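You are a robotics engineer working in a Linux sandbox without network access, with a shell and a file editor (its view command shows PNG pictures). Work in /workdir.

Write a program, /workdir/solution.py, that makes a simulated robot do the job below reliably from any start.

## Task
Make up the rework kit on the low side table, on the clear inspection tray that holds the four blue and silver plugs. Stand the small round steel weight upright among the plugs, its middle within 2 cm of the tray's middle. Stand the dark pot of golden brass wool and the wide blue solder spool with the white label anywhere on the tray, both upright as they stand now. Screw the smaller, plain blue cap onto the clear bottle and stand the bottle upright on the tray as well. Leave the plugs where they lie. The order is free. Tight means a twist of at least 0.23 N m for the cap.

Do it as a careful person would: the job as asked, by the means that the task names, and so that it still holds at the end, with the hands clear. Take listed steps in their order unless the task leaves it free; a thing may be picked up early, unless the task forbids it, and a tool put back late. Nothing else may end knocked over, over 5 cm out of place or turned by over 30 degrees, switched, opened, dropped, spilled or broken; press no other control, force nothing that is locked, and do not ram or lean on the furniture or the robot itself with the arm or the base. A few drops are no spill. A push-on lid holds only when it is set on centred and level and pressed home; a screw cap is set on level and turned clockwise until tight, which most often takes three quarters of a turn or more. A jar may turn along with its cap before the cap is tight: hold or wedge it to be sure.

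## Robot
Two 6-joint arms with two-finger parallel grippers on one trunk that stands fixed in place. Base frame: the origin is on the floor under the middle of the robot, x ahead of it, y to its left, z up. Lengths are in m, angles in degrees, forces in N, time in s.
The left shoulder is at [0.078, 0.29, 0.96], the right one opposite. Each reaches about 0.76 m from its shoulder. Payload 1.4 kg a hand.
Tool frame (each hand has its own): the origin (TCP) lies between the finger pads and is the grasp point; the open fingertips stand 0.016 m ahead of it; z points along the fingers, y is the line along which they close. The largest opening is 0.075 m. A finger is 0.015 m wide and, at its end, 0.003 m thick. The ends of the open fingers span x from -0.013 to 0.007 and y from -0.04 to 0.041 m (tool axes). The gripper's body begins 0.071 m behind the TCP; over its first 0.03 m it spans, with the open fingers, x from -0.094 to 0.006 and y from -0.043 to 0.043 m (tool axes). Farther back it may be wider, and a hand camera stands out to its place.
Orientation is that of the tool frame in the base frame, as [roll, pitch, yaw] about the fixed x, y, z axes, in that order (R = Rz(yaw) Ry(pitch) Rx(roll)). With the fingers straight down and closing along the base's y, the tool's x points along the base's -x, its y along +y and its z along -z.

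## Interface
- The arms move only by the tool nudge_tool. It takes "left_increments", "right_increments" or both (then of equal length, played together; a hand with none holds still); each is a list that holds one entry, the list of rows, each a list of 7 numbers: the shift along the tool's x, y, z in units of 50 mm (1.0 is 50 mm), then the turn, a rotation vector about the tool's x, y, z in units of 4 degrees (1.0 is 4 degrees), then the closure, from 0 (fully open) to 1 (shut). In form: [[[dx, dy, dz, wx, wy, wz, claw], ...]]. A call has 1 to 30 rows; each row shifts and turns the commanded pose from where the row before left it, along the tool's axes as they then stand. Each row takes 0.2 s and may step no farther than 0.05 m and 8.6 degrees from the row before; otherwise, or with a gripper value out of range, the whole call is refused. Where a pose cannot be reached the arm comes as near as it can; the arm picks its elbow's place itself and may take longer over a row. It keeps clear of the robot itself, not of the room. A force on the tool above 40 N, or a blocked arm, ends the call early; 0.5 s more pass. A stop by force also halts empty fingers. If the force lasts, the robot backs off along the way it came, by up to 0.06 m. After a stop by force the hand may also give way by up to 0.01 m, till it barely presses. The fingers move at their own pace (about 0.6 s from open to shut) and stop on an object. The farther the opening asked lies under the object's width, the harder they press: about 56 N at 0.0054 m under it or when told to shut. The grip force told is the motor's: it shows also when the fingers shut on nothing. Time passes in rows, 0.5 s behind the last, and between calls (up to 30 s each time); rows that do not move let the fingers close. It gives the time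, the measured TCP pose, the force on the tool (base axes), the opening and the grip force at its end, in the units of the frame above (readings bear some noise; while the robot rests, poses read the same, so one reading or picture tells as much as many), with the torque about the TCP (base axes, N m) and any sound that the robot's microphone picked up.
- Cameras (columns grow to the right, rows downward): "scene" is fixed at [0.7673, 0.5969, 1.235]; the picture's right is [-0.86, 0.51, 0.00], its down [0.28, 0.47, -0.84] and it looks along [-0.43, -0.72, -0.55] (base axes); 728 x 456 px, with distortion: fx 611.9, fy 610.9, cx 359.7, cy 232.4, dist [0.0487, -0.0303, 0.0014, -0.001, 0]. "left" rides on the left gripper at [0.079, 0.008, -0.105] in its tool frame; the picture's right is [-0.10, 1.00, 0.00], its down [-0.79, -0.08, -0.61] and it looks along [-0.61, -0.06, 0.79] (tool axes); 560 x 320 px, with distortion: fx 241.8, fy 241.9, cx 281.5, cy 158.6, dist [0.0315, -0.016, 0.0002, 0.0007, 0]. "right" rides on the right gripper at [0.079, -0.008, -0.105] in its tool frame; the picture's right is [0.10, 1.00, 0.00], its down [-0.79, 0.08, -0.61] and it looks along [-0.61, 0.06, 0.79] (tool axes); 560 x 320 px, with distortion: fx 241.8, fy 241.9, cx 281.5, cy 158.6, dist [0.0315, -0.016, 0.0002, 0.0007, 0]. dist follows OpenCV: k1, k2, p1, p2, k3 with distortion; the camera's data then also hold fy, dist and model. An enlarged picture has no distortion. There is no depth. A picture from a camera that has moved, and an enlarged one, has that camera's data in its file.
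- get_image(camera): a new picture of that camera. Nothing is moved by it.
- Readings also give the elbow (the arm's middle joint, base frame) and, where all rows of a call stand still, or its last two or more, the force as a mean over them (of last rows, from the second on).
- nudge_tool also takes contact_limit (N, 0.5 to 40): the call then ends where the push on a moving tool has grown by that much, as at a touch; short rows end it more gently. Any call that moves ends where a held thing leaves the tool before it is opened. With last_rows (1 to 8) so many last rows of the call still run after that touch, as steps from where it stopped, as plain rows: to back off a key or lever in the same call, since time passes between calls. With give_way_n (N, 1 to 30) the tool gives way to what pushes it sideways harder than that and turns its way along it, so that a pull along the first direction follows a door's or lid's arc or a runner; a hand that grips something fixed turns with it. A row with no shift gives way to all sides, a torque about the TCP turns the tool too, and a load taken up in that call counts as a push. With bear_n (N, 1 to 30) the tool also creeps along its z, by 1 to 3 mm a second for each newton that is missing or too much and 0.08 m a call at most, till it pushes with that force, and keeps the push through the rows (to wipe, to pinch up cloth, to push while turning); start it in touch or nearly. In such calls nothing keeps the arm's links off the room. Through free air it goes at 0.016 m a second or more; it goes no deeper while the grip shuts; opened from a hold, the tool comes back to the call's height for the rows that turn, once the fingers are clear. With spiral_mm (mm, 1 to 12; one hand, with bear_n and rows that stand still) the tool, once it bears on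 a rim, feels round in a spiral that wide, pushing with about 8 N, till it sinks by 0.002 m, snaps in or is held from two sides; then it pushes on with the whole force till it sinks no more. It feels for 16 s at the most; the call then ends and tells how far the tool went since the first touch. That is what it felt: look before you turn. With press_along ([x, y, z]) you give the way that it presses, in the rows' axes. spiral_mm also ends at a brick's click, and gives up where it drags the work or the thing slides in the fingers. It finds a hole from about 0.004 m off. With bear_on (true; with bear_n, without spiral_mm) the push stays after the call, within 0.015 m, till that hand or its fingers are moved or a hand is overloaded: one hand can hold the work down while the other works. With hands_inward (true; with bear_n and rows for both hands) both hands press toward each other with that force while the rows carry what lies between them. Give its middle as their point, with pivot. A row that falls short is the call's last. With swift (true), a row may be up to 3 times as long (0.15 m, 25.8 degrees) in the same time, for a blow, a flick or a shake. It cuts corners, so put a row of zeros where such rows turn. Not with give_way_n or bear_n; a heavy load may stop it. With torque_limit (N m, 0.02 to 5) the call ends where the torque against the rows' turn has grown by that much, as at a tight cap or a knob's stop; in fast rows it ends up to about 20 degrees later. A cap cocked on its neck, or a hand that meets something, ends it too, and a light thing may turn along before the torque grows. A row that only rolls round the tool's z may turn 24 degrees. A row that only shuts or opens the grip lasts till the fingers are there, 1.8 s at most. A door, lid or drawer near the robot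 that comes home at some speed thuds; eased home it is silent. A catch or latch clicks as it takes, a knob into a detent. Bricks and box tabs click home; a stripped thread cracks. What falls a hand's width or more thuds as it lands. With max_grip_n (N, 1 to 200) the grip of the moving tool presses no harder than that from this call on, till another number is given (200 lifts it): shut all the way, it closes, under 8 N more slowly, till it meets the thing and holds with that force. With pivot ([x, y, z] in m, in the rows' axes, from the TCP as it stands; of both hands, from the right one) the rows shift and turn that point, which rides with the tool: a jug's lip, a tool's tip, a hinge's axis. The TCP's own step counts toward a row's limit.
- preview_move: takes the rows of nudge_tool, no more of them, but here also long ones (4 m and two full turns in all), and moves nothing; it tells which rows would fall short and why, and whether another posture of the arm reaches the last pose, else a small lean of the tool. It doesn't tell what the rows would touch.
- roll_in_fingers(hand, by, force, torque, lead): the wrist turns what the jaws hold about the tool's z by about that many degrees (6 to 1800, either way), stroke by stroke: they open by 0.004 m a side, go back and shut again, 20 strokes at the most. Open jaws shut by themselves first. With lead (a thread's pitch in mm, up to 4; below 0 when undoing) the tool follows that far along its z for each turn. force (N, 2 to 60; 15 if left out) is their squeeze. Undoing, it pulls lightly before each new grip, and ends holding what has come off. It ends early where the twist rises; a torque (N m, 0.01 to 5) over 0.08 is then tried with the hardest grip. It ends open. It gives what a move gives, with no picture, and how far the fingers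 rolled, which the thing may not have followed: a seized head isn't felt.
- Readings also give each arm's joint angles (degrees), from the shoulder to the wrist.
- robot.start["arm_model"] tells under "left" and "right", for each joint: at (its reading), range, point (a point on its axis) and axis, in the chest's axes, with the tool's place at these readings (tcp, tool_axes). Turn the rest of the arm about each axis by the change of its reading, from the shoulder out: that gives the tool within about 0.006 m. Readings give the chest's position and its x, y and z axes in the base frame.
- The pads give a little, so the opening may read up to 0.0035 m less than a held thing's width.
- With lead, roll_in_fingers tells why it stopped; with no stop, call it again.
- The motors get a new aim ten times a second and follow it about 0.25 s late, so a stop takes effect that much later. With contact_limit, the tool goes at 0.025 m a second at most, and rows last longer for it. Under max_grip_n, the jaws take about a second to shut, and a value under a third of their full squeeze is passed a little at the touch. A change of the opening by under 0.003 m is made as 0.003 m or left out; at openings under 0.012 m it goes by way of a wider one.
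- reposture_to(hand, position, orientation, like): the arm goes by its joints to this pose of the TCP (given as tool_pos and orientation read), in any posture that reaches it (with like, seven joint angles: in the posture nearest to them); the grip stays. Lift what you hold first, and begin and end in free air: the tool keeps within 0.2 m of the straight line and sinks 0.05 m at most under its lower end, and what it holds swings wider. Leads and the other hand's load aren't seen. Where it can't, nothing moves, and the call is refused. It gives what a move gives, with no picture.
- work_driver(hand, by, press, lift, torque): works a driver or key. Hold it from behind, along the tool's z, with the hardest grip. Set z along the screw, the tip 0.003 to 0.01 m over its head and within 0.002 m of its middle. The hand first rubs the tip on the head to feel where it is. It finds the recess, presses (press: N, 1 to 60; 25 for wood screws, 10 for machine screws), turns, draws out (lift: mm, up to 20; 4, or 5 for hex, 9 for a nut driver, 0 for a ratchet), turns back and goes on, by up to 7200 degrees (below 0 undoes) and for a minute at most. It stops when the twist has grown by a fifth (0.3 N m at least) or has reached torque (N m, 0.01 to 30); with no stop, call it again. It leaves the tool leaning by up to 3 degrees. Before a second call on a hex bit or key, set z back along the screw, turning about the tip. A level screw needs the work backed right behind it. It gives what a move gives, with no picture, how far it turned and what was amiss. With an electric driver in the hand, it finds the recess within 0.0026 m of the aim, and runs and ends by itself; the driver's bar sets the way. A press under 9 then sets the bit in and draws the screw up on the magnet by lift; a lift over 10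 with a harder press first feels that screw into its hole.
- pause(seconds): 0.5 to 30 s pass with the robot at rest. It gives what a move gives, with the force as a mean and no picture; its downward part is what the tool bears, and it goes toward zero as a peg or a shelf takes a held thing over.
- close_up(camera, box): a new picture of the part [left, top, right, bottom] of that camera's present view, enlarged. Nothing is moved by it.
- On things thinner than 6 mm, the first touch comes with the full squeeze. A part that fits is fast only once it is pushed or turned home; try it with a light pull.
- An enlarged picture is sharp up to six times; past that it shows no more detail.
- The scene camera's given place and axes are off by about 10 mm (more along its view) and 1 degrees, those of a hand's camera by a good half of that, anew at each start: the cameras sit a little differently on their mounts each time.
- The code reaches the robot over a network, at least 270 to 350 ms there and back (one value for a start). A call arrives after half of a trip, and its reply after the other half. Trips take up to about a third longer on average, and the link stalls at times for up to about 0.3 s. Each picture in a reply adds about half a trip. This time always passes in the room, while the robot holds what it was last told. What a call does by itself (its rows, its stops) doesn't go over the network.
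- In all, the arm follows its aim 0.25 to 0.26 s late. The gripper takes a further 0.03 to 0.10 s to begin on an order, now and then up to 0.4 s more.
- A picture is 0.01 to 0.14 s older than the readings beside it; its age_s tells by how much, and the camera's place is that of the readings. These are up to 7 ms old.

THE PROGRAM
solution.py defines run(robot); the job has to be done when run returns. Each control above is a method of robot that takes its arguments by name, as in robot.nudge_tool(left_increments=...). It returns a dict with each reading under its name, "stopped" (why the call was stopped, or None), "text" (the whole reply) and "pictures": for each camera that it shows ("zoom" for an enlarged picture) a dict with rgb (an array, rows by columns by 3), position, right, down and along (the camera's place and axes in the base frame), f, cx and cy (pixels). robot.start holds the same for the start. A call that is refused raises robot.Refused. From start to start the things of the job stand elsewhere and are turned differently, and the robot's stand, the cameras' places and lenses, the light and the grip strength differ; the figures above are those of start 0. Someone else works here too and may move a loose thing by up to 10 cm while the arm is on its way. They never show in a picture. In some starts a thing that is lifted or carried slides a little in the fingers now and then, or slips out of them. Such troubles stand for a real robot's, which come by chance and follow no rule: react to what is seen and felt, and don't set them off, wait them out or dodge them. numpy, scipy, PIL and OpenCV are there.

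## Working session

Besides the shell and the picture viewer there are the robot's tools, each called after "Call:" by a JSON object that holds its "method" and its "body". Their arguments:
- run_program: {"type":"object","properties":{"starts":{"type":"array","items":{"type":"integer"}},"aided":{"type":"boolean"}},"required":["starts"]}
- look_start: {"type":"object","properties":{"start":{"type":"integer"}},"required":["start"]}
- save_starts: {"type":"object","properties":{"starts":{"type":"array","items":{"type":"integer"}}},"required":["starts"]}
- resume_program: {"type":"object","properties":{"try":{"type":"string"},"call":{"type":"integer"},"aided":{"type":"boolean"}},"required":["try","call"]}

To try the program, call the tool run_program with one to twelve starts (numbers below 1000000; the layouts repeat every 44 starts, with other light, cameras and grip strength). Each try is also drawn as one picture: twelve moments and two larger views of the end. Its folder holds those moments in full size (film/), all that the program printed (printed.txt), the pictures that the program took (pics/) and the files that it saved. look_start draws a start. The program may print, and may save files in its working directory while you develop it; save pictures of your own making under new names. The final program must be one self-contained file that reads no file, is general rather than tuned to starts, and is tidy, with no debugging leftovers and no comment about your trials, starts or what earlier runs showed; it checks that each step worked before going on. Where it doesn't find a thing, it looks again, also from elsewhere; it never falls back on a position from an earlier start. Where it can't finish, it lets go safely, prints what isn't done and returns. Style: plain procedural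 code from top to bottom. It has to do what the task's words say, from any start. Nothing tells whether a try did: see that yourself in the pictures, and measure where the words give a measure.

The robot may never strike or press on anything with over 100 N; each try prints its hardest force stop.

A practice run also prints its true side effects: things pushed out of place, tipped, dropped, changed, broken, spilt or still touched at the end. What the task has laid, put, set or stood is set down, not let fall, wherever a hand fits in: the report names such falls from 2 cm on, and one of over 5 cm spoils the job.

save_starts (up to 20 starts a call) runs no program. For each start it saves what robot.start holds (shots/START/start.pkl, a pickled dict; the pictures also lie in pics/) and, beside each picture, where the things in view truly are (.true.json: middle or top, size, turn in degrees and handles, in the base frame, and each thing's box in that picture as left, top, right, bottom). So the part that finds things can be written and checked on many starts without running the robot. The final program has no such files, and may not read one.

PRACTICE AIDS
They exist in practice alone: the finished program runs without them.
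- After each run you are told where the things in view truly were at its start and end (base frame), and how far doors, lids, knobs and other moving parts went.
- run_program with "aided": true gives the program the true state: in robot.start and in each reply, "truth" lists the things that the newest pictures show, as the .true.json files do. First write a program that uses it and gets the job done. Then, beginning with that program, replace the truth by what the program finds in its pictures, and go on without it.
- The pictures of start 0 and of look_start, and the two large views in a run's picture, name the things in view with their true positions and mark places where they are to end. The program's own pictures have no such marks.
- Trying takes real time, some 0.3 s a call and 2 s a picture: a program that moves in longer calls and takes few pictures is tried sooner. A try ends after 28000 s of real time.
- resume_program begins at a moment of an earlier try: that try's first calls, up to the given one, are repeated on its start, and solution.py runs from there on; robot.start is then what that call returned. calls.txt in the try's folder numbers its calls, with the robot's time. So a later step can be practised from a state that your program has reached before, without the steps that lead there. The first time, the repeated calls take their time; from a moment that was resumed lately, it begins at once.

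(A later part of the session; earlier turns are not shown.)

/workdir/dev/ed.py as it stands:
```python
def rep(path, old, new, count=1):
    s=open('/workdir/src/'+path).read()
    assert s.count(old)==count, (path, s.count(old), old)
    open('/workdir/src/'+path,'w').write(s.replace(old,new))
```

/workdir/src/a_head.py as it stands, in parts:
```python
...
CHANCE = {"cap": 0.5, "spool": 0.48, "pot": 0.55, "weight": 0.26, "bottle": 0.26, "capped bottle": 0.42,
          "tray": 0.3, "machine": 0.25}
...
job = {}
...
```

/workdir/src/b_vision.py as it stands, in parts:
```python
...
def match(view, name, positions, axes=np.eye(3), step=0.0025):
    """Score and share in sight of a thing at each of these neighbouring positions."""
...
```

```bash
cd /workdir && cat src/b_vision.py
```

```text
# ----------------------------------------------------------------------------------------------
# Pictures, and the outlines that the things are expected to show in them
# ----------------------------------------------------------------------------------------------
def make_view(camera, picture):
    """An undistorted picture with its planes and with the camera's pose as read."""
    rgb, f = picture["rgb"], picture["f"]
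    covered = np.zeros(rgb.shape[:2], np.uint8)
    if "dist" in picture:
        lens = np.array([[f, 0, picture["cx"]], [0, picture["fy"], picture["cy"]], [0, 0, 1]])
        square = np.array([[f, 0, picture["cx"]], [0, f, picture["cy"]], [0, 0, 1]])
        maps = cv2.initUndistortRectifyMap(lens, np.array(picture["dist"], float), None, square,
                                           rgb.shape[1::-1], cv2.CV_32FC1)
        rgb = cv2.remap(rgb, *maps, cv2.INTER_LINEAR, borderMode=cv2.BORDER_REPLICATE)
        covered = cv2.remap(covered, *maps, cv2.INTER_NEAREST, borderValue=1)
    smooth = cv2.GaussianBlur(rgb.astype(np.float32), (0, 0), 0.7)
    smooth *= 170 / max(np.percentile(smooth.mean(2), 90), 60)
    red, green, blue = cv2.split(smooth)
    planes = cv2.merge([(red + green + blue) / 3, np.maximum(blue - np.maximum(red, green), 0),
                        np.maximum(np.minimum(red, 1.3 * green) - 1.3 * blue, 0)])
    u, _, vt = np.linalg.svd(np.array([picture["right"], picture["down"], picture["along"]]).T)
    view = {"camera": camera, "planes": planes, "border": covered, "covered": covered.copy(), "fields": {},
            "f": f, "centre": np.array([picture["cx"], picture["cy"]]),
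            "place": np.array(picture["position"], float), "axes": u @ vt}
    if camera != "scene":
        view["tool"], view["opening"] = read_pose(camera), job["reading"][camera + "_grip_width"]
    return view


def project(view, points, pose=None):
    """Pixels and depths of points in a view."""
    eye, axes = (pose or camera_pose(view))[:2]
    local = (points - eye) @ axes
    return view["f"] * local[..., :2] / np.maximum(local[..., 2:], 0.01) + view["centre"], local[..., 2]


def sample(image, pixels, outside=0.0):
    """Bilinear samples of an image at an array of pixels."""
    flat = np.ascontiguousarray(pixels, np.float32).reshape(-1, 2)
    padded = np.zeros((len(flat) // 1024 * 1024 + 1024, 2), np.float32)
    padded[:len(flat)] = flat
    values = cv2.remap(image, padded.reshape(-1, 1024, 2), None, cv2.INTER_LINEAR, borderValue=(outside,) * 4)
    return values.reshape(len(padded), -1)[:len(flat)].reshape(pixels.shape[:-1] + image.shape[2:])


def stroke(points, tangents, outward, plane, contrast, width=0.0):
    """Rows of an outline. With a width it is a light or dark line, without one a step."""
    count = np.ones((len(points), 1))
    return np.hstack([points, tangents * count, outward * count, count * [plane, contrast, width]])


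def straight(start, end, count, outward, plane, contrast, width=0.0):
    start, end = np.array(start, float), np.array(end, float)
    points = start + np.outer((np.arange(count) + 0.5) / count, end - start)
    return stroke(points, unit(end - start), np.array(outward, float), plane, contrast, width)


def ring(radius, height, count, plane, contrast, width=0.0):
    angles = np.arange(count) * 2 * np.pi / count
    return stroke(radius * level(angles) + height * UP, level(angles + np.pi / 2), level(angles),
                  plane, contrast, width)


def flanks(lower, upper, count, eye, plane, contrast):
    """The two side lines of a cone between two (radius, height) circles, seen from the eye."""
    slope = (upper[0] - lower[0]) / (upper[1] - lower[1])
    cosine = (lower[0] + slope * (eye[2] - lower[1])) / (np.hypot(eye[0], eye[1]) + 1e-9)
    sides = [level(np.arctan2(eye[1], eye[0]) + s * np.arccos(cosine)) for s in (-1, 1) if abs(cosine) < 1]
    return [straight(lower[0] * n + lower[1] * UP, upper[0] * n + upper[1] * UP, count, n, plane, contrast)
            for n in sides]


def drum_outline(drum, eye, plane, contrast, ends=(0, 1)):
    radius, heights = drum[0], drum[1:]
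    count = int(radius * 1500) + 12
    parts = []
    for end in ends:
        rows, facing = ring(radius, heights[end], count, plane, contrast), 2 * end - 1
        wall_shows = ((eye - rows[:, :3]) * rows[:, 6:9]).sum(1) > 0
        rows[:, 8] = facing
        parts.append(rows[wall_shows != (end == 1 and eye[2] > heights[1])])
    steep = np.hypot(eye[0], eye[1]) / np.linalg.norm(eye)
    count = int((heights[1] - heights[0]) * steep * count / (2 * np.pi * radius))
    return parts + (flanks((radius, heights[0]), (radius, heights[1]), count, eye, plane, contrast) if count else [])


def tray_outline():
    a, b = TRAY_HALF - 0.0025
    parts = [straight((-a, 0, TRAY_RIBS), (a, 0, TRAY_RIBS), 18, (0, 1, 0), GREY, 1, 0.004),
             straight((0, -b, TRAY_RIBS), (0, b, TRAY_RIBS), 12, (1, 0, 0), GREY, 1, 0.004)]
    for s in (-1, 1):
        parts.append(straight((-a, s * b, TRAY_RIM), (a, s * b, TRAY_RIM), 18, (0, s, 0), GREY, 1, 0.005))
        parts.append(straight((s * a, -b, TRAY_RIM), (s * a, b, TRAY_RIM), 12, (s, 0, 0), GREY, 1, 0.005))
    for x, y in PLUG_PLACES:
        parts.append(straight((x, y - 0.013, PLUG_TOP), (x, y + 0.013, PLUG_TOP), 5, (1, 0, 0), BLUE, 1, 0.007))
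        parts += [straight((x - 0.002, y + s * 0.0152, PLUG_TOP), (x + 0.002, y + s * 0.0152, PLUG_TOP), 1,
                           (0, s, 0), BLUE, 1) for s in (-1, 1)]
    return np.vstack(parts)


def machine_outline():
    half, knob = CABINET_HALF, KNOB_HEIGHT
    parts = [straight((0.012, -half, CABINET_TOP), (0.012, half, CABINET_TOP), 36, UP, GREY, 1)]
    for s in (-1, 1):
        parts += [straight((0.012, s * half, CABINET_TOP), (0.012, s * half, 0.5), 9, (0, s, 0), GREY, 1),
                  straight((0, s * 0.016, knob - 0.01), (0, s * 0.016, knob + 0.01), 6, (0, s, 0), GREY, -1),
                  straight((0, -0.01, knob + s * 0.016), (0, 0.01, knob + s * 0.016), 6, s * UP, GREY, -1)]
        parts += [straight(a + [0, s * TAPE_HALF, 0], b + [0, s * TAPE_HALF, 0], 4, (0, s, 0), GREY, 1)
                  for a, b in zip(TAPE[:-2], TAPE[1:-1])]
    return np.vstack(parts)


def finger_outline(opening):
    parts = []
    for s in (-1, 1):
        y = s * opening / 2
        parts += [straight((0.006, y + s * 0.0027, 0.012), (0.006, y + s * 0.0064, -0.01), 10, (0, s, 0), GREY, -1),
                  straight((0.006, y + s * 0.008, -0.015), (0.006, y + s * 0.0202, -0.045), 10, (0, s, 0), GREY, -1),
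                  straight((0.0045, y + s * 0.0007, 0.0157), (0.0045, y + s * 0.0017, 0.0157), 3, (0, 0, 1), GREY, -1),
                  straight((-0.0155, y, 0.006), (-0.036, y, -0.0245), 10, (0, -s, 0), GREY, -1)]
    return np.vstack(parts)


def behind_drum(points, eye, drum, margin):
    """Which points the drum hides from the eye; all in the drum's own frame."""
    ray = eye - points
    a, b = (ray[:, :2] ** 2).sum(1) + 1e-12, (points[:, :2] * ray[:, :2]).sum(1)
    square = b * b - a * ((points[:, :2] ** 2).sum(1) - (drum[0] + margin) ** 2)
    root = np.sqrt(np.maximum(square, 0))
    ends = (np.array(drum[1:])[:, None] - points[:, 2]) / np.where(ray[:, 2] == 0, 1e-9, ray[:, 2])
    enters = np.maximum.reduce([(-b - root) / a, ends.min(0), 0 * a + 1e-3])
    return (square > 0) & (enters < np.minimum.reduce([(root - b) / a, ends.max(0), 0 * a + 1]))


def placed(rows, position, axes):
    rows[:, :9] = (rows[:, :9].reshape(-1, 3) @ axes.T).reshape(-1, 9)
    rows[:, :3] += position
    return rows


def outline(name, eye, position, axes):
    """The outline rows of a thing at this pose, as far as it doesn't hide them itself."""
    near = (eye - position) @ axes
    parts = [tray_outline()] if name == "tray" else [machine_outline()] if name == "machine" else []
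    for index, plane, contrast in OUTLINES.get(name, []):
        drum = DRUMS[name][index]
        rows = np.vstack(drum_outline(drum, near, plane, contrast, (0,) if "bottle" in name and index == 0 else (0, 1)))
        for other in {"bottle": [], "capped bottle": DRUMS[name][1:2]}.get(name, DRUMS[name]):
            if other != drum:
                rows = rows[~behind_drum(rows[:, :3], near, other, -0.0003)]
        parts.append(rows)
    if name == "pot":
        rows = ring(0.0232, 0.0255, 24, GOLD, 1)
        parts.append(rows[~behind_drum(rows[:, :3], near, DRUMS[name][1], 0.0)])
    if name == "bottle":
        parts += [ring(0.0169, 0.136, 48, GREY, -1, 0.0022)]
        parts += flanks((0.018, 0.115), (0.018, 0.134), 4, near, GREY, 0)
        parts += flanks((0.0308, 0.099), (0.0195, 0.111), 4, near, GREY, 0)
    return placed(np.vstack(parts), position, axes)


def behind_machine(points, eye):
    middles, axes, halves = job["machine boxes"]
    eyes, slowness = (eye - middles[:, None]) @ axes, 1 / ((points - eye) @ axes + 1e-12)
    centres, spans = -eyes * slowness, halves[:, None] * abs(slowness)
    return (np.maximum((centres - spans).max(2), 0) < np.minimum((centres + spans).min(2), 1)).any(0)


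def unhidden(points, eye, name):
    """Which points of one thing the machine and the other things leave in sight."""
    free, rays = np.ones(len(points), bool), unit(points - eye)
    if "machine" in job and name != "machine":
        free = ~behind_machine(points, eye)
    for other in job["known"] - {name, "tray"}:
        position, axes = place_of(other), axes_of(other)
        for drum in DRUMS[other]:
            middle = position + axes[:, 2] * (drum[1] + drum[2]) / 2 - eye
            if middle @ middle - (rays @ middle).max(initial=0) ** 2 < 0.06 ** 2:
                free &= ~behind_drum((points - position) @ axes, (eye - position) @ axes, drum, 0.002)
    return free


def in_picture(view, rows, pose):
    """Pixels, outward normals and pixels per metre across the outline, for outline rows."""
    pixels, depth = project(view, rows[:, :3], pose)
    along = project(view, rows[:, :3] + 1e-4 * rows[:, 3:6], pose)[0] - pixels
    normals = unit(along[:, ::-1] * [1, -1])
    across = ((project(view, rows[:, :3] + 1e-4 * rows[:, 6:9], pose)[0] - pixels) * normals).sum(1) / 1e-4
    return pixels, normals * np.where(across < 0, -1, 1)[:, None], abs(across), depth


def is_covered(view, pixels):
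    return sample(view["covered"], pixels, 1) > 0


def cover_robot(view):
    """Marks the parts of the picture that the robot itself fills."""
    pose = camera_pose(view)
    covered = view["covered"]
    covered[:3], covered[-3:], covered[:, :3], covered[:, -3:] = 1, 1, 1, 1
    for hand in HANDS:
        position, axes = true_pose(hand)
        if hand == view["camera"]:
            slack = 0.0015 + 2 * np.sqrt(job["cover"].diagonal()[SLOT[hand + " mount"]][:3].max())
            y = view["opening"] / 2
            blocks = [[(x, s * (y + out), z) for x, out, z in FINGER_CORNERS] for s in (-1, 1)]
            blocks.append(list(itertools.product((-0.094, 0.007), (-0.06, 0.06), (-0.057, -0.08))))
            for corners in blocks:
                hull = cv2.convexHull(project(view, position + np.array(corners) @ axes.T, pose)[0].astype(np.int32))
                cv2.fillConvexPoly(covered, hull, 1)
                cv2.polylines(covered, [hull], True, 1, int(2 * slack * view["f"] / 0.13) + 1)
        else:
            centres, radii = arm_spheres(hand, position[None], axes[None], FULL_OPENING)
            pixels, depths = project(view, centres[0], pose)
            for pixel, depth, radius in zip(pixels, depths, radii):
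                if depth > 0.05:
                    cv2.circle(covered, pixel.astype(int).tolist(), int(view["f"] * (radius + 0.008) / depth), 1, -1)


# ----------------------------------------------------------------------------------------------
# Finding things by their outlines, and refining the estimate from their edges
# ----------------------------------------------------------------------------------------------
def edge_fields(view, blur):
    """Edge directions in thousandths, widened by the blur: signed for each plane, then unsigned for grey."""
    blur = 2 ** (round(2 * np.log2(max(blur, 1.0))) / 2)
    scale = min(1.415 / blur, 1.0)
    if blur not in view["fields"]:
        planes = cv2.GaussianBlur(view["planes"], (0, 0), blur / 3)
        gx, gy = (cv2.Sobel(planes, cv2.CV_32F, a, 1 - a) * (view["covered"] == 0)[..., None] / 8 for a in (1, 0))
        x, y = gx[..., GREY], gy[..., GREY]
        gx, gy, squares = (cv2.GaussianBlur(cv2.resize(image, None, fx=scale, fy=scale, interpolation=cv2.INTER_AREA),
                                            (0, 0), blur * scale)
                           for image in (gx, gy, cv2.merge([x * x + y * y, x * x - y * y, 2 * x * y])))
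        size = np.sqrt(gx ** 2 + gy ** 2 + (7 / blur) ** 2)
        fields = [-np.dstack([gx[..., k], gy[..., k]]) / size[..., k, None] for k in (GREY, BLUE, GOLD)]
        fields.append(squares[..., 1:] / (squares[..., :1] + 6.25 / blur))
        view["fields"][blur] = [np.int16(1000 * field) for field in fields]
    return view["fields"][blur], scale


def agreement(view, rows, pixels, normals, blur):
    """How well the picture's edges run along outline rows put at these pixels (sets by rows)."""
    (fields, scale), result = edge_fields(view, blur), np.zeros(pixels.shape[:2], np.float32)
    unsigned = (rows[:, 10] == 0) | (rows[:, 11] > 0)
    doubled = np.column_stack([normals[:, 0] ** 2 - normals[:, 1] ** 2, 2 * normals[:, 0] * normals[:, 1]])
    wanted = np.float32(np.where(unsigned[:, None], doubled, normals * rows[:, 10:11]) / 1000)
    kinds = np.where(unsigned, 3, rows[:, 9])
    for kind, field in enumerate(fields):
        chosen = kinds == kind
        if chosen.any():
            values = sample(field, (pixels[:, chosen] + 0.5) * scale - 0.5)
            result[:, chosen] = values[..., 0] * wanted[chosen, 0] + values[..., 1] * wanted[chosen, 1]
    return result


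def match(view, name, positions, axes=np.eye(3), step=0.0025):
    """Score and share in sight of a thing at each of these neighbouring positions."""
    pose, middle = camera_pose(view), positions.mean(0)
    rows = outline(name, pose[0], middle, axes)
    if not len(rows):
        return np.zeros((2, len(positions)))
    free = unhidden(rows[:, :3], pose[0], name)
    if name == "machine" and (middle - pose[0]) @ axes[:, 0] < 0.05:
        free &= rows[:, 2] > CABINET_TOP + 0.01
    _, normals, _, depth = in_picture(view, rows, pose)
    pixels = project(view, rows[None, :, :3] + (positions - middle)[:, None], pose)[0]
    shows = ~is_covered(view, pixels) & free & (depth > 0.04)
    blur = 0.6 * step * view["f"] / max(np.median(depth), 0.05)
    total = (agreement(view, rows, pixels, normals, blur) * shows).sum(1)
    return total / np.maximum(shows.sum(1), 0.6 * len(rows)), shows.mean(1)


def evidence(views, name, positions, axes, step):
    """By how much the views' scores pass what chance gives, each counting as far as it has the thing in sight."""
    scores, shares = np.array([match(view, name, positions, axes, step) for view in views]).transpose(1, 0, 2)
    return (scores - CHANCE[name] * np.minimum(shares / 0.6, 1)).sum(0)


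def grid(centre, reach, step):
    ticks = np.arange(-reach, reach + 1e-9, step)
    return centre + np.array([(x, y, 0) for x in ticks for y in ticks])


def half_height(name):
    return max(drum[2] for drum in DRUMS[name]) / 2


def resting(name, points, axes):
    """The feet of a thing, turned by these axes, where it rests with its middle over each point."""
    radius, _, height = DRUMS[name][0]
    feet = (points - half_height(name) * axes[:, 2]) * [1, 1, 0]
    rims = np.vstack([ring(radius, end, 48, 0, 0)[:, :3] for end in (0, height)]) @ axes.T
    feet[:, 2] = TABLE_TOP - rims[:, 2].min()
    if "tray" in job["known"]:
        rims = rims[rims[:, 2] < rims[:, 2].min() + PLUG_TOP]
        offsets = np.float32((feet[:, None] + rims - place_of("tray")) @ axes_of("tray"))
        for x, y, a, b, top, _ in TRAY_PARTS:
            over = (abs(offsets[..., 0] - x) < a) & (abs(offsets[..., 1] - y) < b)
            feet[:, 2] = np.maximum(feet[:, 2], np.where(over, TABLE_TOP + top - rims[:, 2], 0).max(1))
    return feet


def score_of(found):
    return found[0]


def search(views, name, centre, reach, axes, step):
    """The best evidence for a round thing at rest within reach of a centre, and its foot and axes there.

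    It is more likely to be at the centre itself, and less likely to be perched on the tray's rim or on a plug.
    """
    best = (-np.inf, centre, axes)
    tiles, lowest = int(np.ceil(reach / 0.03)), TABLE_TOP + DRUMS[name][0][0] * np.hypot(*axes[:2, 2])
    for middle in grid(centre, reach * (1 - 1 / tiles), 2 * reach / tiles):
        feet = resting(name, grid(middle, reach / tiles, step), axes)
        feet = feet[has_room(name, feet, -0.01)]
        if len(feet):
            scores = evidence(views, name, feet, axes, step)
            scores += 0.25 * (np.linalg.norm((feet - centre)[:, :2], axis=1) < 0.007)
            scores -= 20 * np.maximum(feet[:, 2] - lowest - TRAY_CROSS, 0)
            best = max(best, (scores.max(), feet[scores.argmax()], axes), key=score_of)
    return best


def has_room(name, feet, gap):
    """Which feet leave this gap between a thing and the other round things."""
    free = np.ones(len(feet), bool)
    for other in set(standing()) - {name, "tray"}:
        free &= np.linalg.norm((feet - place_of(other))[:, :2], axis=1) > DRUMS[name][0][0] + DRUMS[other][0][0] + gap
    return free


def predict(view, names):
    """Outline rows in sight, their pixels, normals, scales and derivatives, and whose they are."""
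    pose = eye, axes, twists = camera_pose(view)
    parts = []
    for index, name in enumerate(names):
        if name == "fingers":
            hand, rows = view["camera"], placed(finger_outline(view["opening"]), *true_pose(view["camera"]))
        else:
            hand, rows = job["held"].get(name), outline(name, eye, place_of(name), axes_of(name))
        rows = rows[unhidden(rows[:, :3], eye, name) & ((rows[:, :3] - eye) @ axes[:, 2] > 0.04)]
        points = rows[:, :3]
        relative = (arm_error(hand, *read_pose(hand))[2] if hand else 0) - twists
        motion = relative[:3] + np.cross(relative[3:].T, points[:, None]).transpose(0, 2, 1)
        if name != "fingers":
            frame = frame_of(name)[1]
            spins = np.cross(frame.T, (points - place_of(name))[:, None]).transpose(0, 2, 1)
            motion[:, :, SLOT[name]] = np.concatenate([frame + 0 * spins, spins], 2)
        local, motion = (points - eye) @ axes, axes.T @ motion
        slopes = (motion[:, :2] - (local[:, :2] / local[:, 2:])[..., None] * motion[:, 2:]) * view["f"]
        parts.append((rows, *in_picture(view, rows, pose), slopes / local[:, 2, None, None], np.full(len(rows), index)))
    return [np.concatenate(column) for column in zip(*parts)]


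def align(view, names, rounds=5):
    """Moves the estimate, within its covariance, to where the outlines best meet the picture."""
    start, root = job["state"].copy(), np.linalg.cholesky(job["cover"])
    random, best = np.random.default_rng(0), np.zeros(STATE_SIZE)
    for narrowing in 0.45 ** np.arange(rounds):
        rows, pixels, normals, _, _, slopes, _ = predict(view, names)
        if not len(rows):
            break
        shifts = slopes.reshape(-1, STATE_SIZE) @ root
        _, sizes, ways = np.linalg.svd(shifts / np.sqrt(len(rows)), full_matrices=False)
        if sizes[0] * narrowing < 0.7:
            break
        ways = ways[:10]
        draws = 1.3 * narrowing * random.standard_normal((4000 if sizes[0] * narrowing > 5 else 800, len(ways))) @ ways
        draws[0] = 0
        moved = np.float32(pixels) + (np.float32(draws) @ np.float32(shifts.T)).reshape(len(draws), -1, 2)
        fits = agreement(view, rows, moved, normals, min(sizes[0] * narrowing / 4, 4))
        if "fingers" not in names:
            fits *= ~is_covered(view, moved)
        scores = (fits * np.where(rows[:, 9] == GREY, 0.5, 1.0)).sum(1) - 0.7 * ((best + draws) ** 2).sum(1)
        best = best + draws[scores.argmax()]
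        job["state"] = start + root @ best


def edge_offsets(view, rows, pixels, normals, scale, reach):
    """How far outward of each outline row the picture's edge lies, and whether there is one."""
    ticks = np.arange(-reach - 0.5, reach + 0.6, 0.5)
    is_line = rows[:, 11:] > 0
    gap = np.where(is_line, rows[:, 11:] * scale[:, None] / 2 + 1.2, 1.0)
    each = np.arange(len(rows))
    inner, middle, outer = (sample(view["planes"], pixels[:, None] + (ticks + k * gap)[..., None] * normals[:, None])
                            [each, :, rows[:, 9].astype(int)] for k in (-1, 0, 1))
    response = np.where(is_line, middle - (inner + outer) / 2, inner - outer)
    response = np.where(rows[:, 10:11] == 0, abs(response), response * rows[:, 10:11])
    peak = np.argmax((response * np.exp(-0.5 * (ticks / reach) ** 2))[:, 1:-1], 1) + 1
    before, top, after = (response[each, peak + k] for k in (-1, 0, 1))
    offsets = ticks[peak] + 0.25 * np.clip((before - after) / np.minimum(before - 2 * top + after, -1e-6), -3, 3)
    return offsets, top > 5


def refine(view, names, start):
    """One update of the estimate and its covariance from the edges of the named things."""
    prior = np.linalg.inv(job["cover"])
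    extra = 3 * len(names)
    for share in (1.0, 0.7, 0.5, 0.35, 0.25):
        rows, pixels, normals, scale, depth, slopes, owner = predict(view, names)
        if not len(rows):
            return
        per_mm = view["f"] / np.median(depth) / 1000
        reach = max(share * max(4 * per_mm, 4), 2)
        offsets, usable = edge_offsets(view, rows, pixels, normals, scale, reach)
        is_finger = np.array(names)[owner] == "fingers"
        usable &= is_finger | ~is_covered(view, pixels)
        # Each thing's outline may also lie a little wide or to one side in this one picture.
        bias = np.zeros((len(rows), len(names), 3))
        bias[np.arange(len(rows)), owner] = np.column_stack([rows[:, 11] == 0, normals])
        bias *= (0.25 + 0.0002 * view["f"] / depth)[:, None, None]
        design = np.hstack([(slopes * normals[..., None]).sum(1), bias.reshape(len(rows), -1)])
        noise = (0.6 + 0.0004 * view["f"] / depth) * np.where((rows[:, 10] == 0) | (rows[:, 11] > 0.003), 2.5, 1)
        known = np.block([[prior, np.zeros((STATE_SIZE, extra))], [np.zeros((extra, STATE_SIZE)), np.eye(extra)]])
        pull, step = known @ np.r_[start - job["state"], np.zeros(extra)], np.zeros(STATE_SIZE + extra)
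        for slack in reach * np.array([1.0, 0.6, 0.4, 0.3]):
            misfit = (offsets - design @ step) / np.maximum(slack, noise)
            weighted = design.T * (usable / (1 + misfit ** 2) ** 2 / noise ** 2)
            step = np.linalg.solve(weighted @ design + known, weighted @ offsets + pull)
        job["state"] = job["state"] + step[:STATE_SIZE]
    cover = np.linalg.inv(weighted @ design + known)[:STATE_SIZE, :STATE_SIZE]
    job["cover"] = (cover + cover.T) / 2
```

```bash
cd /workdir && cat src/g_act.py src/h_cap.py
```

```text
# ----------------------------------------------------------------------------------------------
# Taking things up and setting them down
# ----------------------------------------------------------------------------------------------
SLIDE = np.array([0.003, 0.0005, 0.003, 0.005, 0.05, 0.005])


def plan_entries(hand, name, way, opening):
    """How the open hand may come to a way at a thing, or leave it: from above or from the side, the best first.

    Each entry is two shifts of lift and back: where the hand waits clear of the thing, and from where it goes in.
    """
    is_on_body = "bottle" in name and way[2] < place_of(name)[2] + SHOULDER
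    clear = place_of(name)[2] + SHOULDER + 0.018 - way[2] if is_on_body else clearing_lift(name)
    drawn_back = 0.04 * np.sin(np.radians(way[4]))
    entries = [[(clear + more, back), (clear, 0)] for more in (0.03, 0.016, 0.008) for back in (drawn_back, 0)]
    entries += [[(lift, SIDE_GAP + more), (min(lift, 0.01), DRUMS[name][0][0] + 0.014)]
                for lift in (LIFTS[-1], 0.008) for more in (0.02, 0)]
    entries = np.array(entries)
    shifts = np.concatenate([np.linspace(entries[:, 0], entries[:, 1], 3, axis=1),
                             np.linspace(entries[:, 1], 0.3 * entries[:, 1], 3, axis=1)], 1)
    ways = shifted(way + 0 * shifts[..., :1], shifts[..., 0], shifts[..., 1])
    waiting_rooms = room(hand, ways[:, 0], opening, in_transit=True) - 0.2
    rooms = np.minimum(room(hand, ways, opening, (name,)).min(1), waiting_rooms)
    return entries[np.argsort(0.03 * np.arange(len(entries)) - np.minimum(rooms, 1.3))]


def come_over(hand, name, way, opening):
    """Brings the open hand near a way at a thing, and sees that the thing is still there.

    Returns the shift from which the hand is to go in, or None.
    """
    grip(hand, opening)
    make_room(hand, way)
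    for waiting, near in plan_entries(hand, name, way, opening)[:3]:
        if travel(hand, shifted(way, *waiting)):
            seen, unchanged = review()
            # A hand's own camera may see little of a bottle's top, so there the other cameras may vouch for it.
            witnesses = sum(name in names for names in seen.values())
            is_there = name in seen[hand] or witnesses >= {"bottle": 2, "capped bottle": 1}.get(name, len(CAMERAS))
            return near if unchanged and is_there else None
    return None


def go_in(hand, name, offset, near):
    """Puts the open fingers around a thing. The offset is the way less the thing's foot."""
    def way(share, lift=0.0):
        return shifted(offset + np.r_[place_of(name), 0, 0], share * near[0] + lift, share * near[1])

    if move(hand, [way(1.15), way(1.0)], 0.012):
        return False
    absorb(take(hand))
    settle(hand, way(0.95), 0.0015, 3)
    if move(hand, [way(0.0, 0.002)], 0.008):
        return False
    absorb(take(hand))
    for within in (0.002, 0.004):
        settle(hand, way(0.0), within, 2)
        if np.linalg.norm(true_pose(hand)[0] - way(0.0)[:3]) < 0.006:
            return True
    return False


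def back_out(hand, name, opening):
    """Opens the fingers and takes them off a thing."""
    grip(hand, opening)
    way = present_way(hand)
    waiting, near = plan_entries(hand, name, way, opening)[0]
    move(hand, [shifted(way, *near), shifted(way, *waiting)], 0.01)


def lifted(hand, way):
    """The way over this one for a hand with a load: as high as there is room, up to what clears the plugs."""
    ways = shifted(np.tile(way, (len(LIFTS), 1)), LIFTS)
    rooms = room(hand, ways, job["reading"][hand + "_grip_width"], standing_under(hand, way), in_transit=True)
    return ways[np.minimum(rooms, 1.2).argmax()]


def standing_under(hand, way):
    """The bottle is no obstacle to the cap that is put on it or taken off it."""
    return ("bottle",) if load_of(hand) == ["cap"] and way[2] > TABLE_TOP + SHOULDER else ()


def take_up(hand, name, way):
    """Grips a thing and lifts it. Tells whether the hand holds it."""
    offset, opening = way - np.r_[place_of(name), 0, 0], opening_for(name)
    near = come_over(hand, name, way, opening)
    if near is None:
        return False
    if not go_in(hand, name, offset, near) or abs(grip(hand, 0) - GRIPS[name][1]) > 0.006:
        widen(name, [0.003, 0.003, 0, 0, 0, 0])
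        back_out(hand, name, opening)
        return False
    # The jaws centre the thing and square it between them.
    (position, tool), foot, axes = true_pose(hand), place_of(name), axes_of(name)
    across = tool[:, 1]
    squared = turn(np.cross(across, axes[:, 2]) * (across @ axes[:, 2])) @ axes
    job["vacated"].append(foot)
    job["held"][name] = hand
    put(name, foot + across * ((position - foot) @ across), squared, [0.002, 0.001, 0.002, 0.01, 0.02, 0.01])
    move(hand, [lifted(hand, way_of(position, tool))], 0.012)
    return name in job["held"]


def feet_on(anchor, spots):
    """Spots given in the frame of the tray or of the bottle, or else in the base frame."""
    return place_of(anchor) + spots @ axes_of(anchor).T if anchor else spots


def way_to_set(hand, name, foot, lean, skew):
    return ways_to_set(hand, name, foot[None], np.array([lean]), np.array([skew]))[0, 0, 0]


def bring_over(hand, name, anchor, spots, costs):
    """Carries the held thing over one of the spots, and sees how it sits in the fingers.

    Returns that spot, the lean and the skew, or None.
    """
    slide = SLIDE
    for _ in range(4):
        free = np.flatnonzero(has_room(name, feet_on(anchor, spots), 0.003) | (anchor == "bottle"))
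        choices = plan_set_down(hand, name, feet_on(anchor, spots[free]), costs[free]) if len(free) else []
        for goal, lean, skew in choices:
            spot = spots[free[goal]]
            way = way_to_set(hand, name, feet_on(anchor, spot), lean, skew)
            make_room(hand, way)
            if travel(hand, lifted(hand, way)):
                break
            if name not in job["held"]:
                return None
        else:
            return None
        widen(name, slide)
        seen, unchanged = review()
        if not find_lost() or name not in job["held"]:
            return None
        if unchanged and (any(name in names for names in seen.values()) or slide is not SLIDE):
            return spot, lean, skew
        slide = 3 * SLIDE if unchanged else SLIDE
    return None


def let_go(hand, name, foot):
    """Opens the fingers and takes them off a thing that now stands at this foot."""
    del job["held"][name]
    job["fallen"].discard(name)
    put(name, foot, np.eye(3), [0.003, 0.003, 0.001, 0.002, 0.002, 0.002])
    back_out(hand, name, opening_for(name))


def set_down(hand, name, anchor, spots, costs):
    """Stands the held thing on one of the spots. Tells whether it did."""
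    choice = bring_over(hand, name, anchor, spots, costs)
    if choice is None:
        return False
    spot, lean, skew = choice

    def way(height):
        return way_to_set(hand, name, feet_on(anchor, spot) + height * UP, lean, skew)

    for attempt in range(3):
        for height in (0.027, 0.009)[attempt > 0:]:
            move(hand, [way(min(height, lifted(hand, way(0))[2] - way(0)[2] - 0.002))], 0.008)
            if name not in job["held"]:
                return False
            absorb(take(hand))
        above, lag = feel_down(hand, way(0), 0.012)
        if name not in job["held"]:
            return False
        if above < 0.005 * (attempt + 1):
            let_go(hand, name, np.r_[place_of(name)[:2], feet_on(anchor, spot)[2]])
            return True
        move(hand, [shifted(present_way(hand), lag + 0.012)], 0.008)
        if name not in job["held"]:
            return False
        widen(name, SLIDE)
        review()
    return False


def carry(name, anchor, spots, costs):
    """One carry of a thing to one of the spots, or to where it can be gripped anew on the way."""
    plan = plan_carry(name, feet_on(anchor, spots), costs) if len(spots) else None
    if plan is None:
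        return False
    hand, way, midway = plan
    if not take_up(hand, name, way):
        job["failed grips"].setdefault(name, []).append((hand, way[4]))
        return False
    job["failed grips"].pop(name, None)
    if midway is not None:
        return set_down(hand, name, None, midway[None], np.zeros(1))
    return seat_cap(hand) if anchor == "bottle" else set_down(hand, name, anchor, spots, costs)


# ----------------------------------------------------------------------------------------------
# Capping the bottle
# ----------------------------------------------------------------------------------------------
TIGHT_TWIST, LEAST_TURN, CAP_LEAN = 0.5, 250.0, 14.0

# The cap's path onto the neck: share of its lean, shift toward its high side, and height over the neck's top.
CAP_PATH = [(1.0, -0.003, 0.008), (1.0, -0.003, -0.001), (1.0, 0.003, -0.002), (0.5, 0.005, -0.004),
            (0.0, 0.007, -0.008)]


def join_cap(foot):
    """From here on the bottle at this foot and its cap are one thing."""
    put("capped bottle", foot, np.eye(3), [0.003, 0.003, 0.0003, 0.002, 0.002, 0.002])
    job["known"] -= {"cap", "bottle"}
    job["fallen"] -= {"cap", "bottle"}
    job["turned"] = 0.0


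def seat_cap(hand):
    """Hooks the held cap over the neck with its low side, draws it level, lowers it and lets go of it."""
    choice = bring_over(hand, "cap", "bottle", NECK_TOP * UP[None], np.zeros(1))
    if choice is None:
        return False

    def way(lean, share, shift, height):
        flat = way_to_set(hand, "cap", feet_on("bottle", (NECK_TOP + height) * UP), share * lean, choice[2])
        return shifted(flat, -DRUMS["cap"][0][0] * abs(np.sin(np.radians(share * lean))), -np.sign(lean) * shift)

    def lean_room(lean):
        ways = np.array([way(lean, *stage) for stage in [(1.0, 0.0, 0.018), *CAP_PATH]])
        return min(room(hand, ways, GRIPS["cap"][1], ("bottle",)).min(), 1.2)

    leans = sorted((CAP_LEAN, -CAP_LEAN), key=lean_room, reverse=True)
    leans = [leans[0]] + [lean for lean in leans[1:] if lean_room(lean) > 0.8]
    for attempt in range(6):
        lean = leans[attempt % len(leans)]
        move(hand, [way(lean, 1.0, -0.003, 0.016)], 0.008)
        if "cap" not in job["held"]:
            return False
        for view in take_all([feet_on("bottle", z * UP) for z in (0.1, 0.17)], 0.035):
            absorb(view)
        for stage in CAP_PATH:
            move(hand, [way(lean, *stage)], 0.008)
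            if "cap" not in job["held"]:
                return False
        here = present_way(hand)
        above, lag = feel_down(hand, np.r_[here[:2], way(lean, 0.0, 0.0, -0.0105)[2], here[3:]], 0.004)
        if "cap" not in job["held"]:
            return False
        if above < 0:
            foot = np.r_[place_of("cap")[:2], place_of("bottle")[2]]
            del job["held"]["cap"]
            join_cap(foot)
            back_out(hand, "capped bottle", opening_for("cap"))
            return True
        move(hand, [shifted(present_way(hand), lag + 0.0325 - above)], 0.008)
        widen("bottle", [0.004, 0.004, 0, 0, 0, 0])
        if "cap" not in job["held"]:
            return False
        widen("cap", SLIDE / 2)
        review()
        if job["lost"]:
            return False
    return False


def cap_is_seated():
    if not {"cap", "bottle"} <= set(standing()):
        return False
    return np.linalg.norm(place_of("cap") - feet_on("bottle", CAP_SEAT * UP)) < 0.006 and lean_of("cap") < UPRIGHT


def turned_from(hand, way):
    """How far the hand stands turned clockwise from a way."""
    return (way[3] - present_way(hand)[3] + 180) % 360 - 180


def turn_stroke(capper, start, length):
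    """Turns the gripped cap from a way. Returns the angle turned, and whether both wrists felt the cap bind."""
    def twist():
        return (job["reading"][capper + "_moment"][2] - job["reading"][other_hand(capper) + "_moment"][2]) / 2

    idle, gone, is_stiff = twist(), 0.0, False
    for _ in range(20):
        # A stop on torque lets the wrist go slack, so the last part is turned in short steps without one.
        angles = gone + (np.array([2.0, 4.0]) if is_stiff else np.arange(length - gone, 0, -3)[::-1])
        stopped = move(capper, rolled(start, angles), **({} if is_stiff else {"torque_limit": 0.3}))
        before, gone = gone, turned_from(capper, start)
        if min(twist(), twist() - idle) > TIGHT_TWIST:
            return gone, True
        if gone > length - 3 or "out of reach" in (stopped or ""):
            break
        is_stiff = bool(stopped) or twist() > 0.2 or (is_stiff and gone - before < 2)
    return gone, False


def turn_cap(capper, first, length):
    """Turns the cap stroke by stroke till it binds, and binds again under a new grip. Tells whether it is tight.

    Each stroke is this long and starts at the first way, which is given from the bottle's foot.
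    """
    has_bound = False
    for _ in range(int(1000 / length)):
        start = first + np.r_[place_of("capped bottle"), 0, 0]
        settle(capper, start, 0.0015, 2)
        short = max(turned_from(capper, start), 0)
        if short > length / 2 or abs(grip(capper, 0) - GRIPS["cap"][1]) > 0.005:
            return False
        gone, binds = turn_stroke(capper, rolled(start, [short])[0], length - short)
        if binds and job["turned"] + gone < LEAST_TURN:
            # A cap that binds this early sits askew: it is turned back, to be tried again.
            move(capper, rolled(present_way(capper), -np.arange(2.0, max(gone, 0) + 5, 2.0)), torque_limit=1.0)
            return False
        job["turned"] += gone
        if binds:
            move(capper, rolled(present_way(capper), np.array([-2.0, -4.0])))
        if binds and has_bound and gone < 20:
            print(f"The cap binds at over {TIGHT_TWIST} N m after {job['turned']:.0f} degrees.")
            return True
        has_bound = binds
        grip(capper, STROKE_OPENING)
        move(capper, rolled(start, np.linspace(short + gone, 0, 6)[1:]))
    return False


def tighten():
    """One hand holds the bottle's body while the other screws the cap down."""
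    name = "capped bottle"
    _, capper, *ways = plan_hold(place_of(name))
    holder = other_hand(capper)
    hold, first, last = ways - np.r_[place_of(name), 0, 0]
    job["tried holds"].append(ways[0])
    near = come_over(holder, name, ways[0], FULL_OPENING)
    if near is None:
        return False
    if go_in(holder, name, hold, near) and abs(grip(holder, 0) - 2 * DRUMS[name][0][0]) < 0.006:
        widen(name, [0.002, 0.002, 0, 0.01, 0.01, 0])
        near = come_over(capper, name, first + np.r_[place_of(name), 0, 0], STROKE_OPENING)
        if near is not None:
            job["tight"] = go_in(capper, name, first, near) and turn_cap(capper, first, first[3] - last[3])
            back_out(capper, name, STROKE_OPENING)
        park(capper)
    back_out(holder, name, FULL_OPENING)
    if name in job["known"]:
        put(name, place_of(name), np.eye(3), [0.004, 0.004, 0.0003, 0.002, 0.002, 0.002])
    return job["tight"]


def take_cap_off():
    """A bottle can't be carried by a cap that only lies on it, so that goes back on the table."""
    foot = place_of("capped bottle")
    job["known"].discard("capped bottle")
    for name, height in (("bottle", 0.0), ("cap", CAP_SEAT)):
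        put(name, foot + height * UP, np.eye(3), [0.002, 0.002, 0.001, 0.002, 0.002, 0.002])
    spots = free_spots("cap")
    return carry("cap", None, spots, 3 * np.linalg.norm(spots - foot, axis=1))


def cap_bottle():
    """The next step toward a tight cap: make room for both hands, seat the cap, or tighten it."""
    bottle = "capped bottle" if "capped bottle" in job["known"] else "bottle"
    merit = -np.inf if bottle in job["fallen"] else capping_merit(bottle, place_of(bottle))
    if merit < (0.9 if bottle == "bottle" else -0.5):
        spots, costs = capping_spots(bottle, merit + 0.4)
        if len(spots) and bottle == "capped bottle" and job["turned"] < 45:
            return take_cap_off()
        if len(spots) or merit == -np.inf:
            return carry(bottle, None, spots, costs)
    return tighten() if bottle == "capped bottle" else carry("cap", "bottle", CAP_SEAT * UP[None], np.zeros(1))
```

```bash
cd /workdir && cat src/e_move.py && cat dev/dbg.py
```

```text
# ----------------------------------------------------------------------------------------------
# Moving
# ----------------------------------------------------------------------------------------------
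LOST_MOTION = np.array([0.38, 1.15, 0.45, 0.45, 0.45, 0.45])
JOINT_GRAIN = np.array([0.06, 0.08, 0.12, 0.2, 0.2, 0.3])


def order(control, **arguments):
    """Gives the robot an order and keeps the readings that come back."""
    reading = job["reading"] = getattr(job["robot"], control)(**arguments)
    for name, hand in list(job["held"].items()):
        if reading[hand + "_grip_width"] < 0.006 or "left the tool" in (reading["stopped"] or ""):
            print(f"The {name} has slipped out of the {hand} hand.")
            mark_lost(name)
            del job["held"][name]
            job["fallen"].add(name)
    return reading


def mark_lost(name):
    job["lost"][name] = np.r_[place_of(name)[:2], TABLE_TOP]
    job["known"].discard(name)


def jolt(hand, distance):
    """The farther an arm has moved, the less the estimate of its errors still holds."""
    slot, kept = SLOT[hand + " play"], np.exp(-distance / 0.06)
    job["state"][slot] *= kept
    job["cover"][slot, :] *= kept
    job["cover"][:, slot] *= kept
    widen(hand + " play", SPREADS[hand + " play"] * np.sqrt(1 - kept ** 2))
    widen(hand + " joints", np.full(6, np.radians(0.2) * np.sqrt(distance)))


def rows_between(start, end, claw, step):
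    shift, spin = end[0] - start[0], turn_vector(start[1].T @ end[1])
    count = int(np.ceil(max(np.linalg.norm(shift) / step, np.linalg.norm(spin) / (4 * step), 1)))
    return [[*map(float, shift @ start[1] @ turn(spin * i / count) / count / 0.05),
             *map(float, np.degrees(spin) / count / 4), claw] for i in range(count)]


def aims_for(hand, poses):
    """Poses to ask of the motors for these true ones: a joint that turns back first loses some way."""
    angles, lean, aims = posture(hand, *read_pose(hand))[0], job["lean"][hand], []
    first_lean = lean
    for pose in poses:
        position, axes = motor_pose(hand, *pose)
        new_angles, places, directions = posture(hand, position, axes)
        change, angles = new_angles - angles, new_angles
        half = LOST_MOTION / 2 * [1, 0.4 + 1.3 * np.linalg.norm((position - ARM_BASE[hand])[:2]), 1, 1, 1, 1]
        lean = np.where(abs(change) > JOINT_GRAIN, np.sign(change) * half, np.clip(lean + change, -half, half))
        more = np.radians(np.where(abs(change) > JOINT_GRAIN, lean - first_lean, 0))[:, None] * directions
        aims.append((position + np.cross(more, position - places).sum(0), turn(more.sum(0)) @ axes))
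    job["lean"][hand] = lean
    return aims


def play(hand, rows, **options):
    """Runs rows on one arm. Returns why they were stopped, if they were."""
    for first in range(0, len(rows), 30):
        reading = order("nudge_tool", **{hand + "_increments": [rows[first:first + 30]]}, **options)
        stopped = reading["stopped"] or next((key for key in reading if "out of reach" in key), None)
        if stopped:
            job["lean"][hand] = np.zeros(6)
            break
    jolt(hand, (np.linalg.norm(np.array(rows)[:, :6] * np.repeat([0.05, 0.01], 3), axis=1)).sum())
    return stopped


def move(hand, ways, step=0.025, **options):
    """Takes the tool through these ways. Returns why it was stopped, if it was."""
    aims = [read_pose(hand)] + aims_for(hand, [pose_of(way) for way in ways])
    rows = [row for pair in zip(aims, aims[1:]) for row in rows_between(*pair, job["claw"][hand], step)]
    return play(hand, rows, **options)


def settle(hand, way, within, tries=5):
    """Corrects for the joints' friction and sag till the tool is at this way."""
    for attempt in range(tries + 1):
        (position, axes), (aim, aim_axes) = true_pose(hand), pose_of(way)
        is_square = np.linalg.norm(turn_vector(aim_axes.T @ axes)) < 0.02
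        if is_square and np.linalg.norm((aim - position) * [1, 1, 0.5]) < within:
            return True
        if attempt == tries or move(hand, [way]):
            return False


def feel_down(hand, way, depth):
    """Steps down over a way till the hand is this far under it, or is held up.

    The arm is soft, so it only bears lightly on what it meets; it presses on a little where it is held
    up early. Returns how far the hand then is above the way, and how far its aim has run ahead of it.
    """
    lag, here = 0.0, present_way(hand)
    while here[2] > way[2] - depth and lag < (0.0065 if here[2] < way[2] + 0.004 else 0.014):
        aim = np.r_[(way if lag < 0.002 else here)[:2], here[2] - 0.003, (way if lag < 0.002 else here)[3:]]
        stopped, here = move(hand, [aim]), present_way(hand)
        lag = lag + here[2] - aim[2] if here[2] - aim[2] > 0.001 else 0.0
        if stopped:
            break
    return here[2] - way[2], lag


def travel(hand, way):
    """Takes the hand to a way along a clear route, more slowly where it is tight. Tells whether it got there."""
    route = plan_route(hand, way)
    if route is None:
        return False
    care = np.clip(3.5 - room(hand, route, job["reading"][hand + "_grip_width"], in_transit=True), 1, 2.5)
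    gone = (care * np.linalg.norm(np.diff(route, axis=0, prepend=route[:1]) * [1, 1, 1, 0.004, 0.004], axis=1)).cumsum()
    stations = np.linspace(0, gone[-1], int(gone[-1] / 0.018) + 2)[1:]
    return not move(hand, np.column_stack([np.interp(stations, gone, column) for column in route.T]))


def park(hand, busy=()):
    """Draws a hand back to where it overlooks the table, clear of the other hand and of the ways that it will take."""
    for way in parking_ways(hand, [present_way(other_hand(hand)), *busy]):
        if np.linalg.norm((way - present_way(hand)) * [1, 1, 1, 0.002, 0.002]) < 0.04 or travel(hand, way):
            return


def make_room(hand, way):
    """Has the other hand, if it is idle, keep clear of this one at a way, over it and behind it."""
    idle, busy = other_hand(hand), shifted(np.tile(way, (3, 1)), [0, 0.06, 0.02], [0, 0.02, 0.07])
    here = present_way(idle)[None]
    rooms = [room(idle, here, FULL_OPENING, (), 0.01, True, way) for way in busy]
    if job["claw"][idle] < 1 and min(rooms) < min(room(idle, here, FULL_OPENING, (), 0.01), 1.3):
        park(idle, busy)


def grip(hand, opening, **options):
    """Sets the jaws and returns the opening that they reach."""
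    job["claw"][hand] = float(np.clip(1 - opening / FULL_OPENING, 0, 1))
    rows = [[0.0] * 6 + [job["claw"][hand]]] * 2
    return order("nudge_tool", **{hand + "_increments": [rows]}, **options)[hand + "_grip_width"]


# ---- development only ----
import pickle, time
np.set_printoptions(linewidth=200, suppress=True, precision=1)
NM={'test weight':'weight','brass wool pot':'pot','solder spool':'spool','brine bottle':'bottle','cap':'cap','parts tray':'tray','inspection machine take-up spool':'reel'}
LOG=[]; TRUTH={}
class Spy:
    def __init__(self, robot):
        self.robot=robot; self.start=robot.start; self.Refused=robot.Refused; self.n=0; self.note(robot.start)
    def note(self, r):
        for t in r.get('truth') or []:
            if t['name'] in NM: TRUTH[NM[t['name']]]=dict(t,n=self.n)
    def __getattr__(self, name):
        def f(**k):
            r=getattr(self.robot,name)(**k); self.n+=1; self.note(r)
            if name=='close_up': self.pic=r['pictures']['zoom']
            if r.get('stopped') and 'torque grew' not in r['stopped']: print('#%d STOP'%self.n,r['stopped'])
            for k in r:
                if 'out of reach' in k: print('#%d SHORT'%self.n,k[:5],r[k])
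            if name!='close_up' and ('heard' in r['text'] or 'sound' in r['text']): print('#%d'%self.n,[l for l in r['text'].split('\n') if 'heard' in l or 'sound' in l])
            return r
        return f
def foot(name):
    t=TRUTH[name]; return np.array(t['centre'][:2]+[t['centre'][2]-t['size'][2]/2])
def errs():
    return ' '.join('%s%s'%(n[:3],((place_of(n)-foot(n.split()[-1]))*1e3).round().astype(int)) for n in THINGS if n in job['known'] and n.split()[-1] in TRUTH)
def tell(*names):
    for n in names:
        t=TRUTH[n]; print('   true',n,t['centre'],'yaw',t.get('yaw'),'tilt',t.get('tilt'),'age',job['robot'].n-t['n'])
def state(hand,tag=''):
    r=job['reading']; p,R=true_pose(hand)
    print('#%d'%job['robot'].n,tag,hand,'tcp',p*1e3,'F',r[hand+'_contact_force'],'M',r[hand+'_moment'],'w',r[hand+'_grip_width'],r[hand+'_grasp_force'])
def trace(tag,hand,name):
    ref='bottle' if name=='cap' and 'bottle' in job['known'] else 'tray'
    print('#%d'%job['robot'].n,tag,name,'est',(place_of(name)-place_of(ref))*1e3, 'true',(foot(name.split()[-1])-foot(ref))*1e3 if TRUTH else '','F',job['reading'][hand+'_contact_force'])
def keep(view,names=None,tag=''):
    return
    im=np.clip(view['colour'],0,255).astype(np.uint8); im[view['covered']>0]//=2
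    rows,pixels,normals,scale,depth,slopes,owner=predict(view,names or list(job['known']))
    for q in pixels: cv2.circle(im,np.round(q).astype(int).tolist(),1,(255,0,0),-1)
    cv2.imwrite('k%03d_%s%s.jpg'%(job['robot'].n,view['camera'],tag),im[:,:,::-1])
def traced(name,show=None):
    f=globals()[name]
    def g(*a,**k):
        n=job['robot'].n; t=time.process_time(); r=f(*a,**k)
        print('#%d-%d %s(%s) -> %s %.0fs %s'%(n,job['robot'].n,name,' '.join(str(x) if isinstance(x,str) else str(x*[1e3,1e3,1e3,1,1]//1) for x in a if isinstance(x,str) or getattr(x,'shape',0)==(5,)),show(r) if show else r,time.process_time()-t,errs() if name in('review','survey') else ''))
        return r
    globals()[name]=g
traced('review',lambda r:'%s %s'%(r[1],' '.join(c[0]+':'+''.join(sorted(n[0] if n!='capped bottle' else 'B' for n in s)) for c,s in r[0].items())))
for _n in('survey','take_up','set_down','go_in','seat_cap','travel','do_step','tighten','find_lost'): traced(_n)
traced('come_over',lambda r:None if r is None else r*1e3)
traced('plan_carry',lambda r:None if r is None else '%s %s %s'%(r[0],r[1]*[1e3,1e3,1e3,1,1]//1,r[2]))
traced('search_machine',lambda r:'%.2f %s'%(r,job['machine'][2][0]*1e3))
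_fd=feel_down
def feel_down(hand,way,depth):
    r=_fd(hand,way,depth)
    for n in load_of(hand): trace('touch %.1f %.1f'%(r[0]*1e3,r[1]*1e3),hand,n)
    return r
_mv=move
def move(hand,ways,*a,**k):
    r=_mv(hand,ways,*a,**k)
    if all(job['claw'][h]==1 for h in HANDS): print('#%d   turned %.0f twist %.2f %.2f'%(job['robot'].n,job['turned'],job['reading'][hand+'_moment'][2],job['reading'][other_hand(hand)+'_moment'][2]),bool(r))
    return r
traced('turn_stroke',lambda r:'%.0f %s'%r)
_sn=search_near
def search_near(views,name,centre,reach,*a):
    t=time.process_time(); r=_sn(views,name,centre,reach,*a)
    print('#%d search %s %d views reach %.2f -> %.2f %s lean %.0f'%(job['robot'].n,name,len(views),reach,r[0],r[1]*1e3,np.degrees(np.arccos(min(1,r[2][2,2])))),'%.0fs'%(time.process_time()-t)); return r
def begin(robot):
    job.clear(); job.update({'failed grips':{},'tried holds':[]},vacated=[],doubted=[],tight=False,turned=0.0,robot=Spy(robot),reading=robot.start,lean={h:np.zeros(6) for h in HANDS},claw={h:0.0 for h in HANDS},random=np.random.default_rng(0)); reset_estimate()
def snapshot(tag):
    pickle.dump({k:v for k,v in job.items() if k not in('robot','reading')},open(tag+'.pkl','wb'))
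_run=run
def run(robot):
    try: _run(Spy(robot))
    finally: snapshot('end')
_survey=survey
def survey(start):
    _survey(start); snapshot('survey')
_ts=take_stock
def take_stock():
    _ts(); pickle.dump({k:v for k,v in job.items() if k not in('robot','reading')},open('s%d.pkl'%job['robot'].n,'wb'))
_take=take
def take(*a,**k):
    v=_take(*a,**k); v['n']=job['robot'].n; p=dict(job['robot'].pic); p['rgb']=cv2.imencode('.jpg',p['rgb'],[cv2.IMWRITE_JPEG_QUALITY,95])[1]; v['raw']=p; return v
_absorb=absorb
VIEWS=open('views.pkl','wb'); SC=open('scores.txt','w')
def absorb(view):
    before=pickle.dumps({k:v for k,v in job.items() if k not in('robot','reading')})
    _absorb(view); r=view['seen']
    if 'raw' in view:
        pickle.dump(dict(n=view['n'],camera=view['camera'],pic=view.pop('raw'),job=before,after=job['state'],reading={k:v for k,v in job['reading'].items() if k not in('pictures','text')},truth=dict(TRUTH)),VIEWS); VIEWS.flush()
        SC.write('%d %s %s\n'%(view['n'],view['camera'],' '.join('%s%s:%.2f/%.1f'%('+' if n in r else '-',n.replace('capped ','C')[:3],*where_seen(view,n)[:2]) for n in THINGS if n in job['known']))); SC.flush()
    return r
_print=print; LOGF=open('log.txt','w')
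def print(*a,**k):
    _print(*a,file=LOGF,flush=True)
    if not str(a[0]).startswith(('#',' ')) or 'STOP' in str(a[0]) or 'SHORT' in str(a[0]): _print(*a)
```

```bash
cd /workdir/dev && python - <<'E'
from ed import rep
rep('b_vision.py' if False else '../src/b_vision.py','''    """By how much the views' scores pass what chance gives, each counting as far as it has the thing in sight."""
    scores, shares = np.array([match(view, name, positions, axes, step) for view in views]).transpose(1, 0, 2)
    return (scores - CHANCE[name] * np.minimum(shares / 0.6, 1)).sum(0)
''','''    """By how much the views' scores pass what chance gives, each counting as far as it has the thing in sight."""
    total = np.zeros(len(positions))
    for view in views:
        if view["camera"] in job["aligned"]:
            scores, shares = match(view, name, positions, axes, step)
            total += scores - CHANCE[name] * np.minimum(shares / 0.6, 1)
    return total
''')
E
cat ed.py; grep -n "def evidence" -A9 ../src/b_vision.py
```

```text
def rep(path, old, new, count=1):
    s=open('/workdir/src/'+path).read()
    assert s.count(old)==count, (path, s.count(old), old)
    open('/workdir/src/'+path,'w').write(s.replace(old,new))
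274:def evidence(views, name, positions, axes, step):
275-    """By how much the views' scores pass what chance gives, each counting as far as it has the thing in sight."""
276-    total = np.zeros(len(positions))
277-    for view in views:
278-        if view["camera"] in job["aligned"]:
279-            scores, shares = match(view, name, positions, axes, step)
280-            total += scores - CHANCE[name] * np.minimum(shares / 0.6, 1)
281-    return total
282-
283-
```

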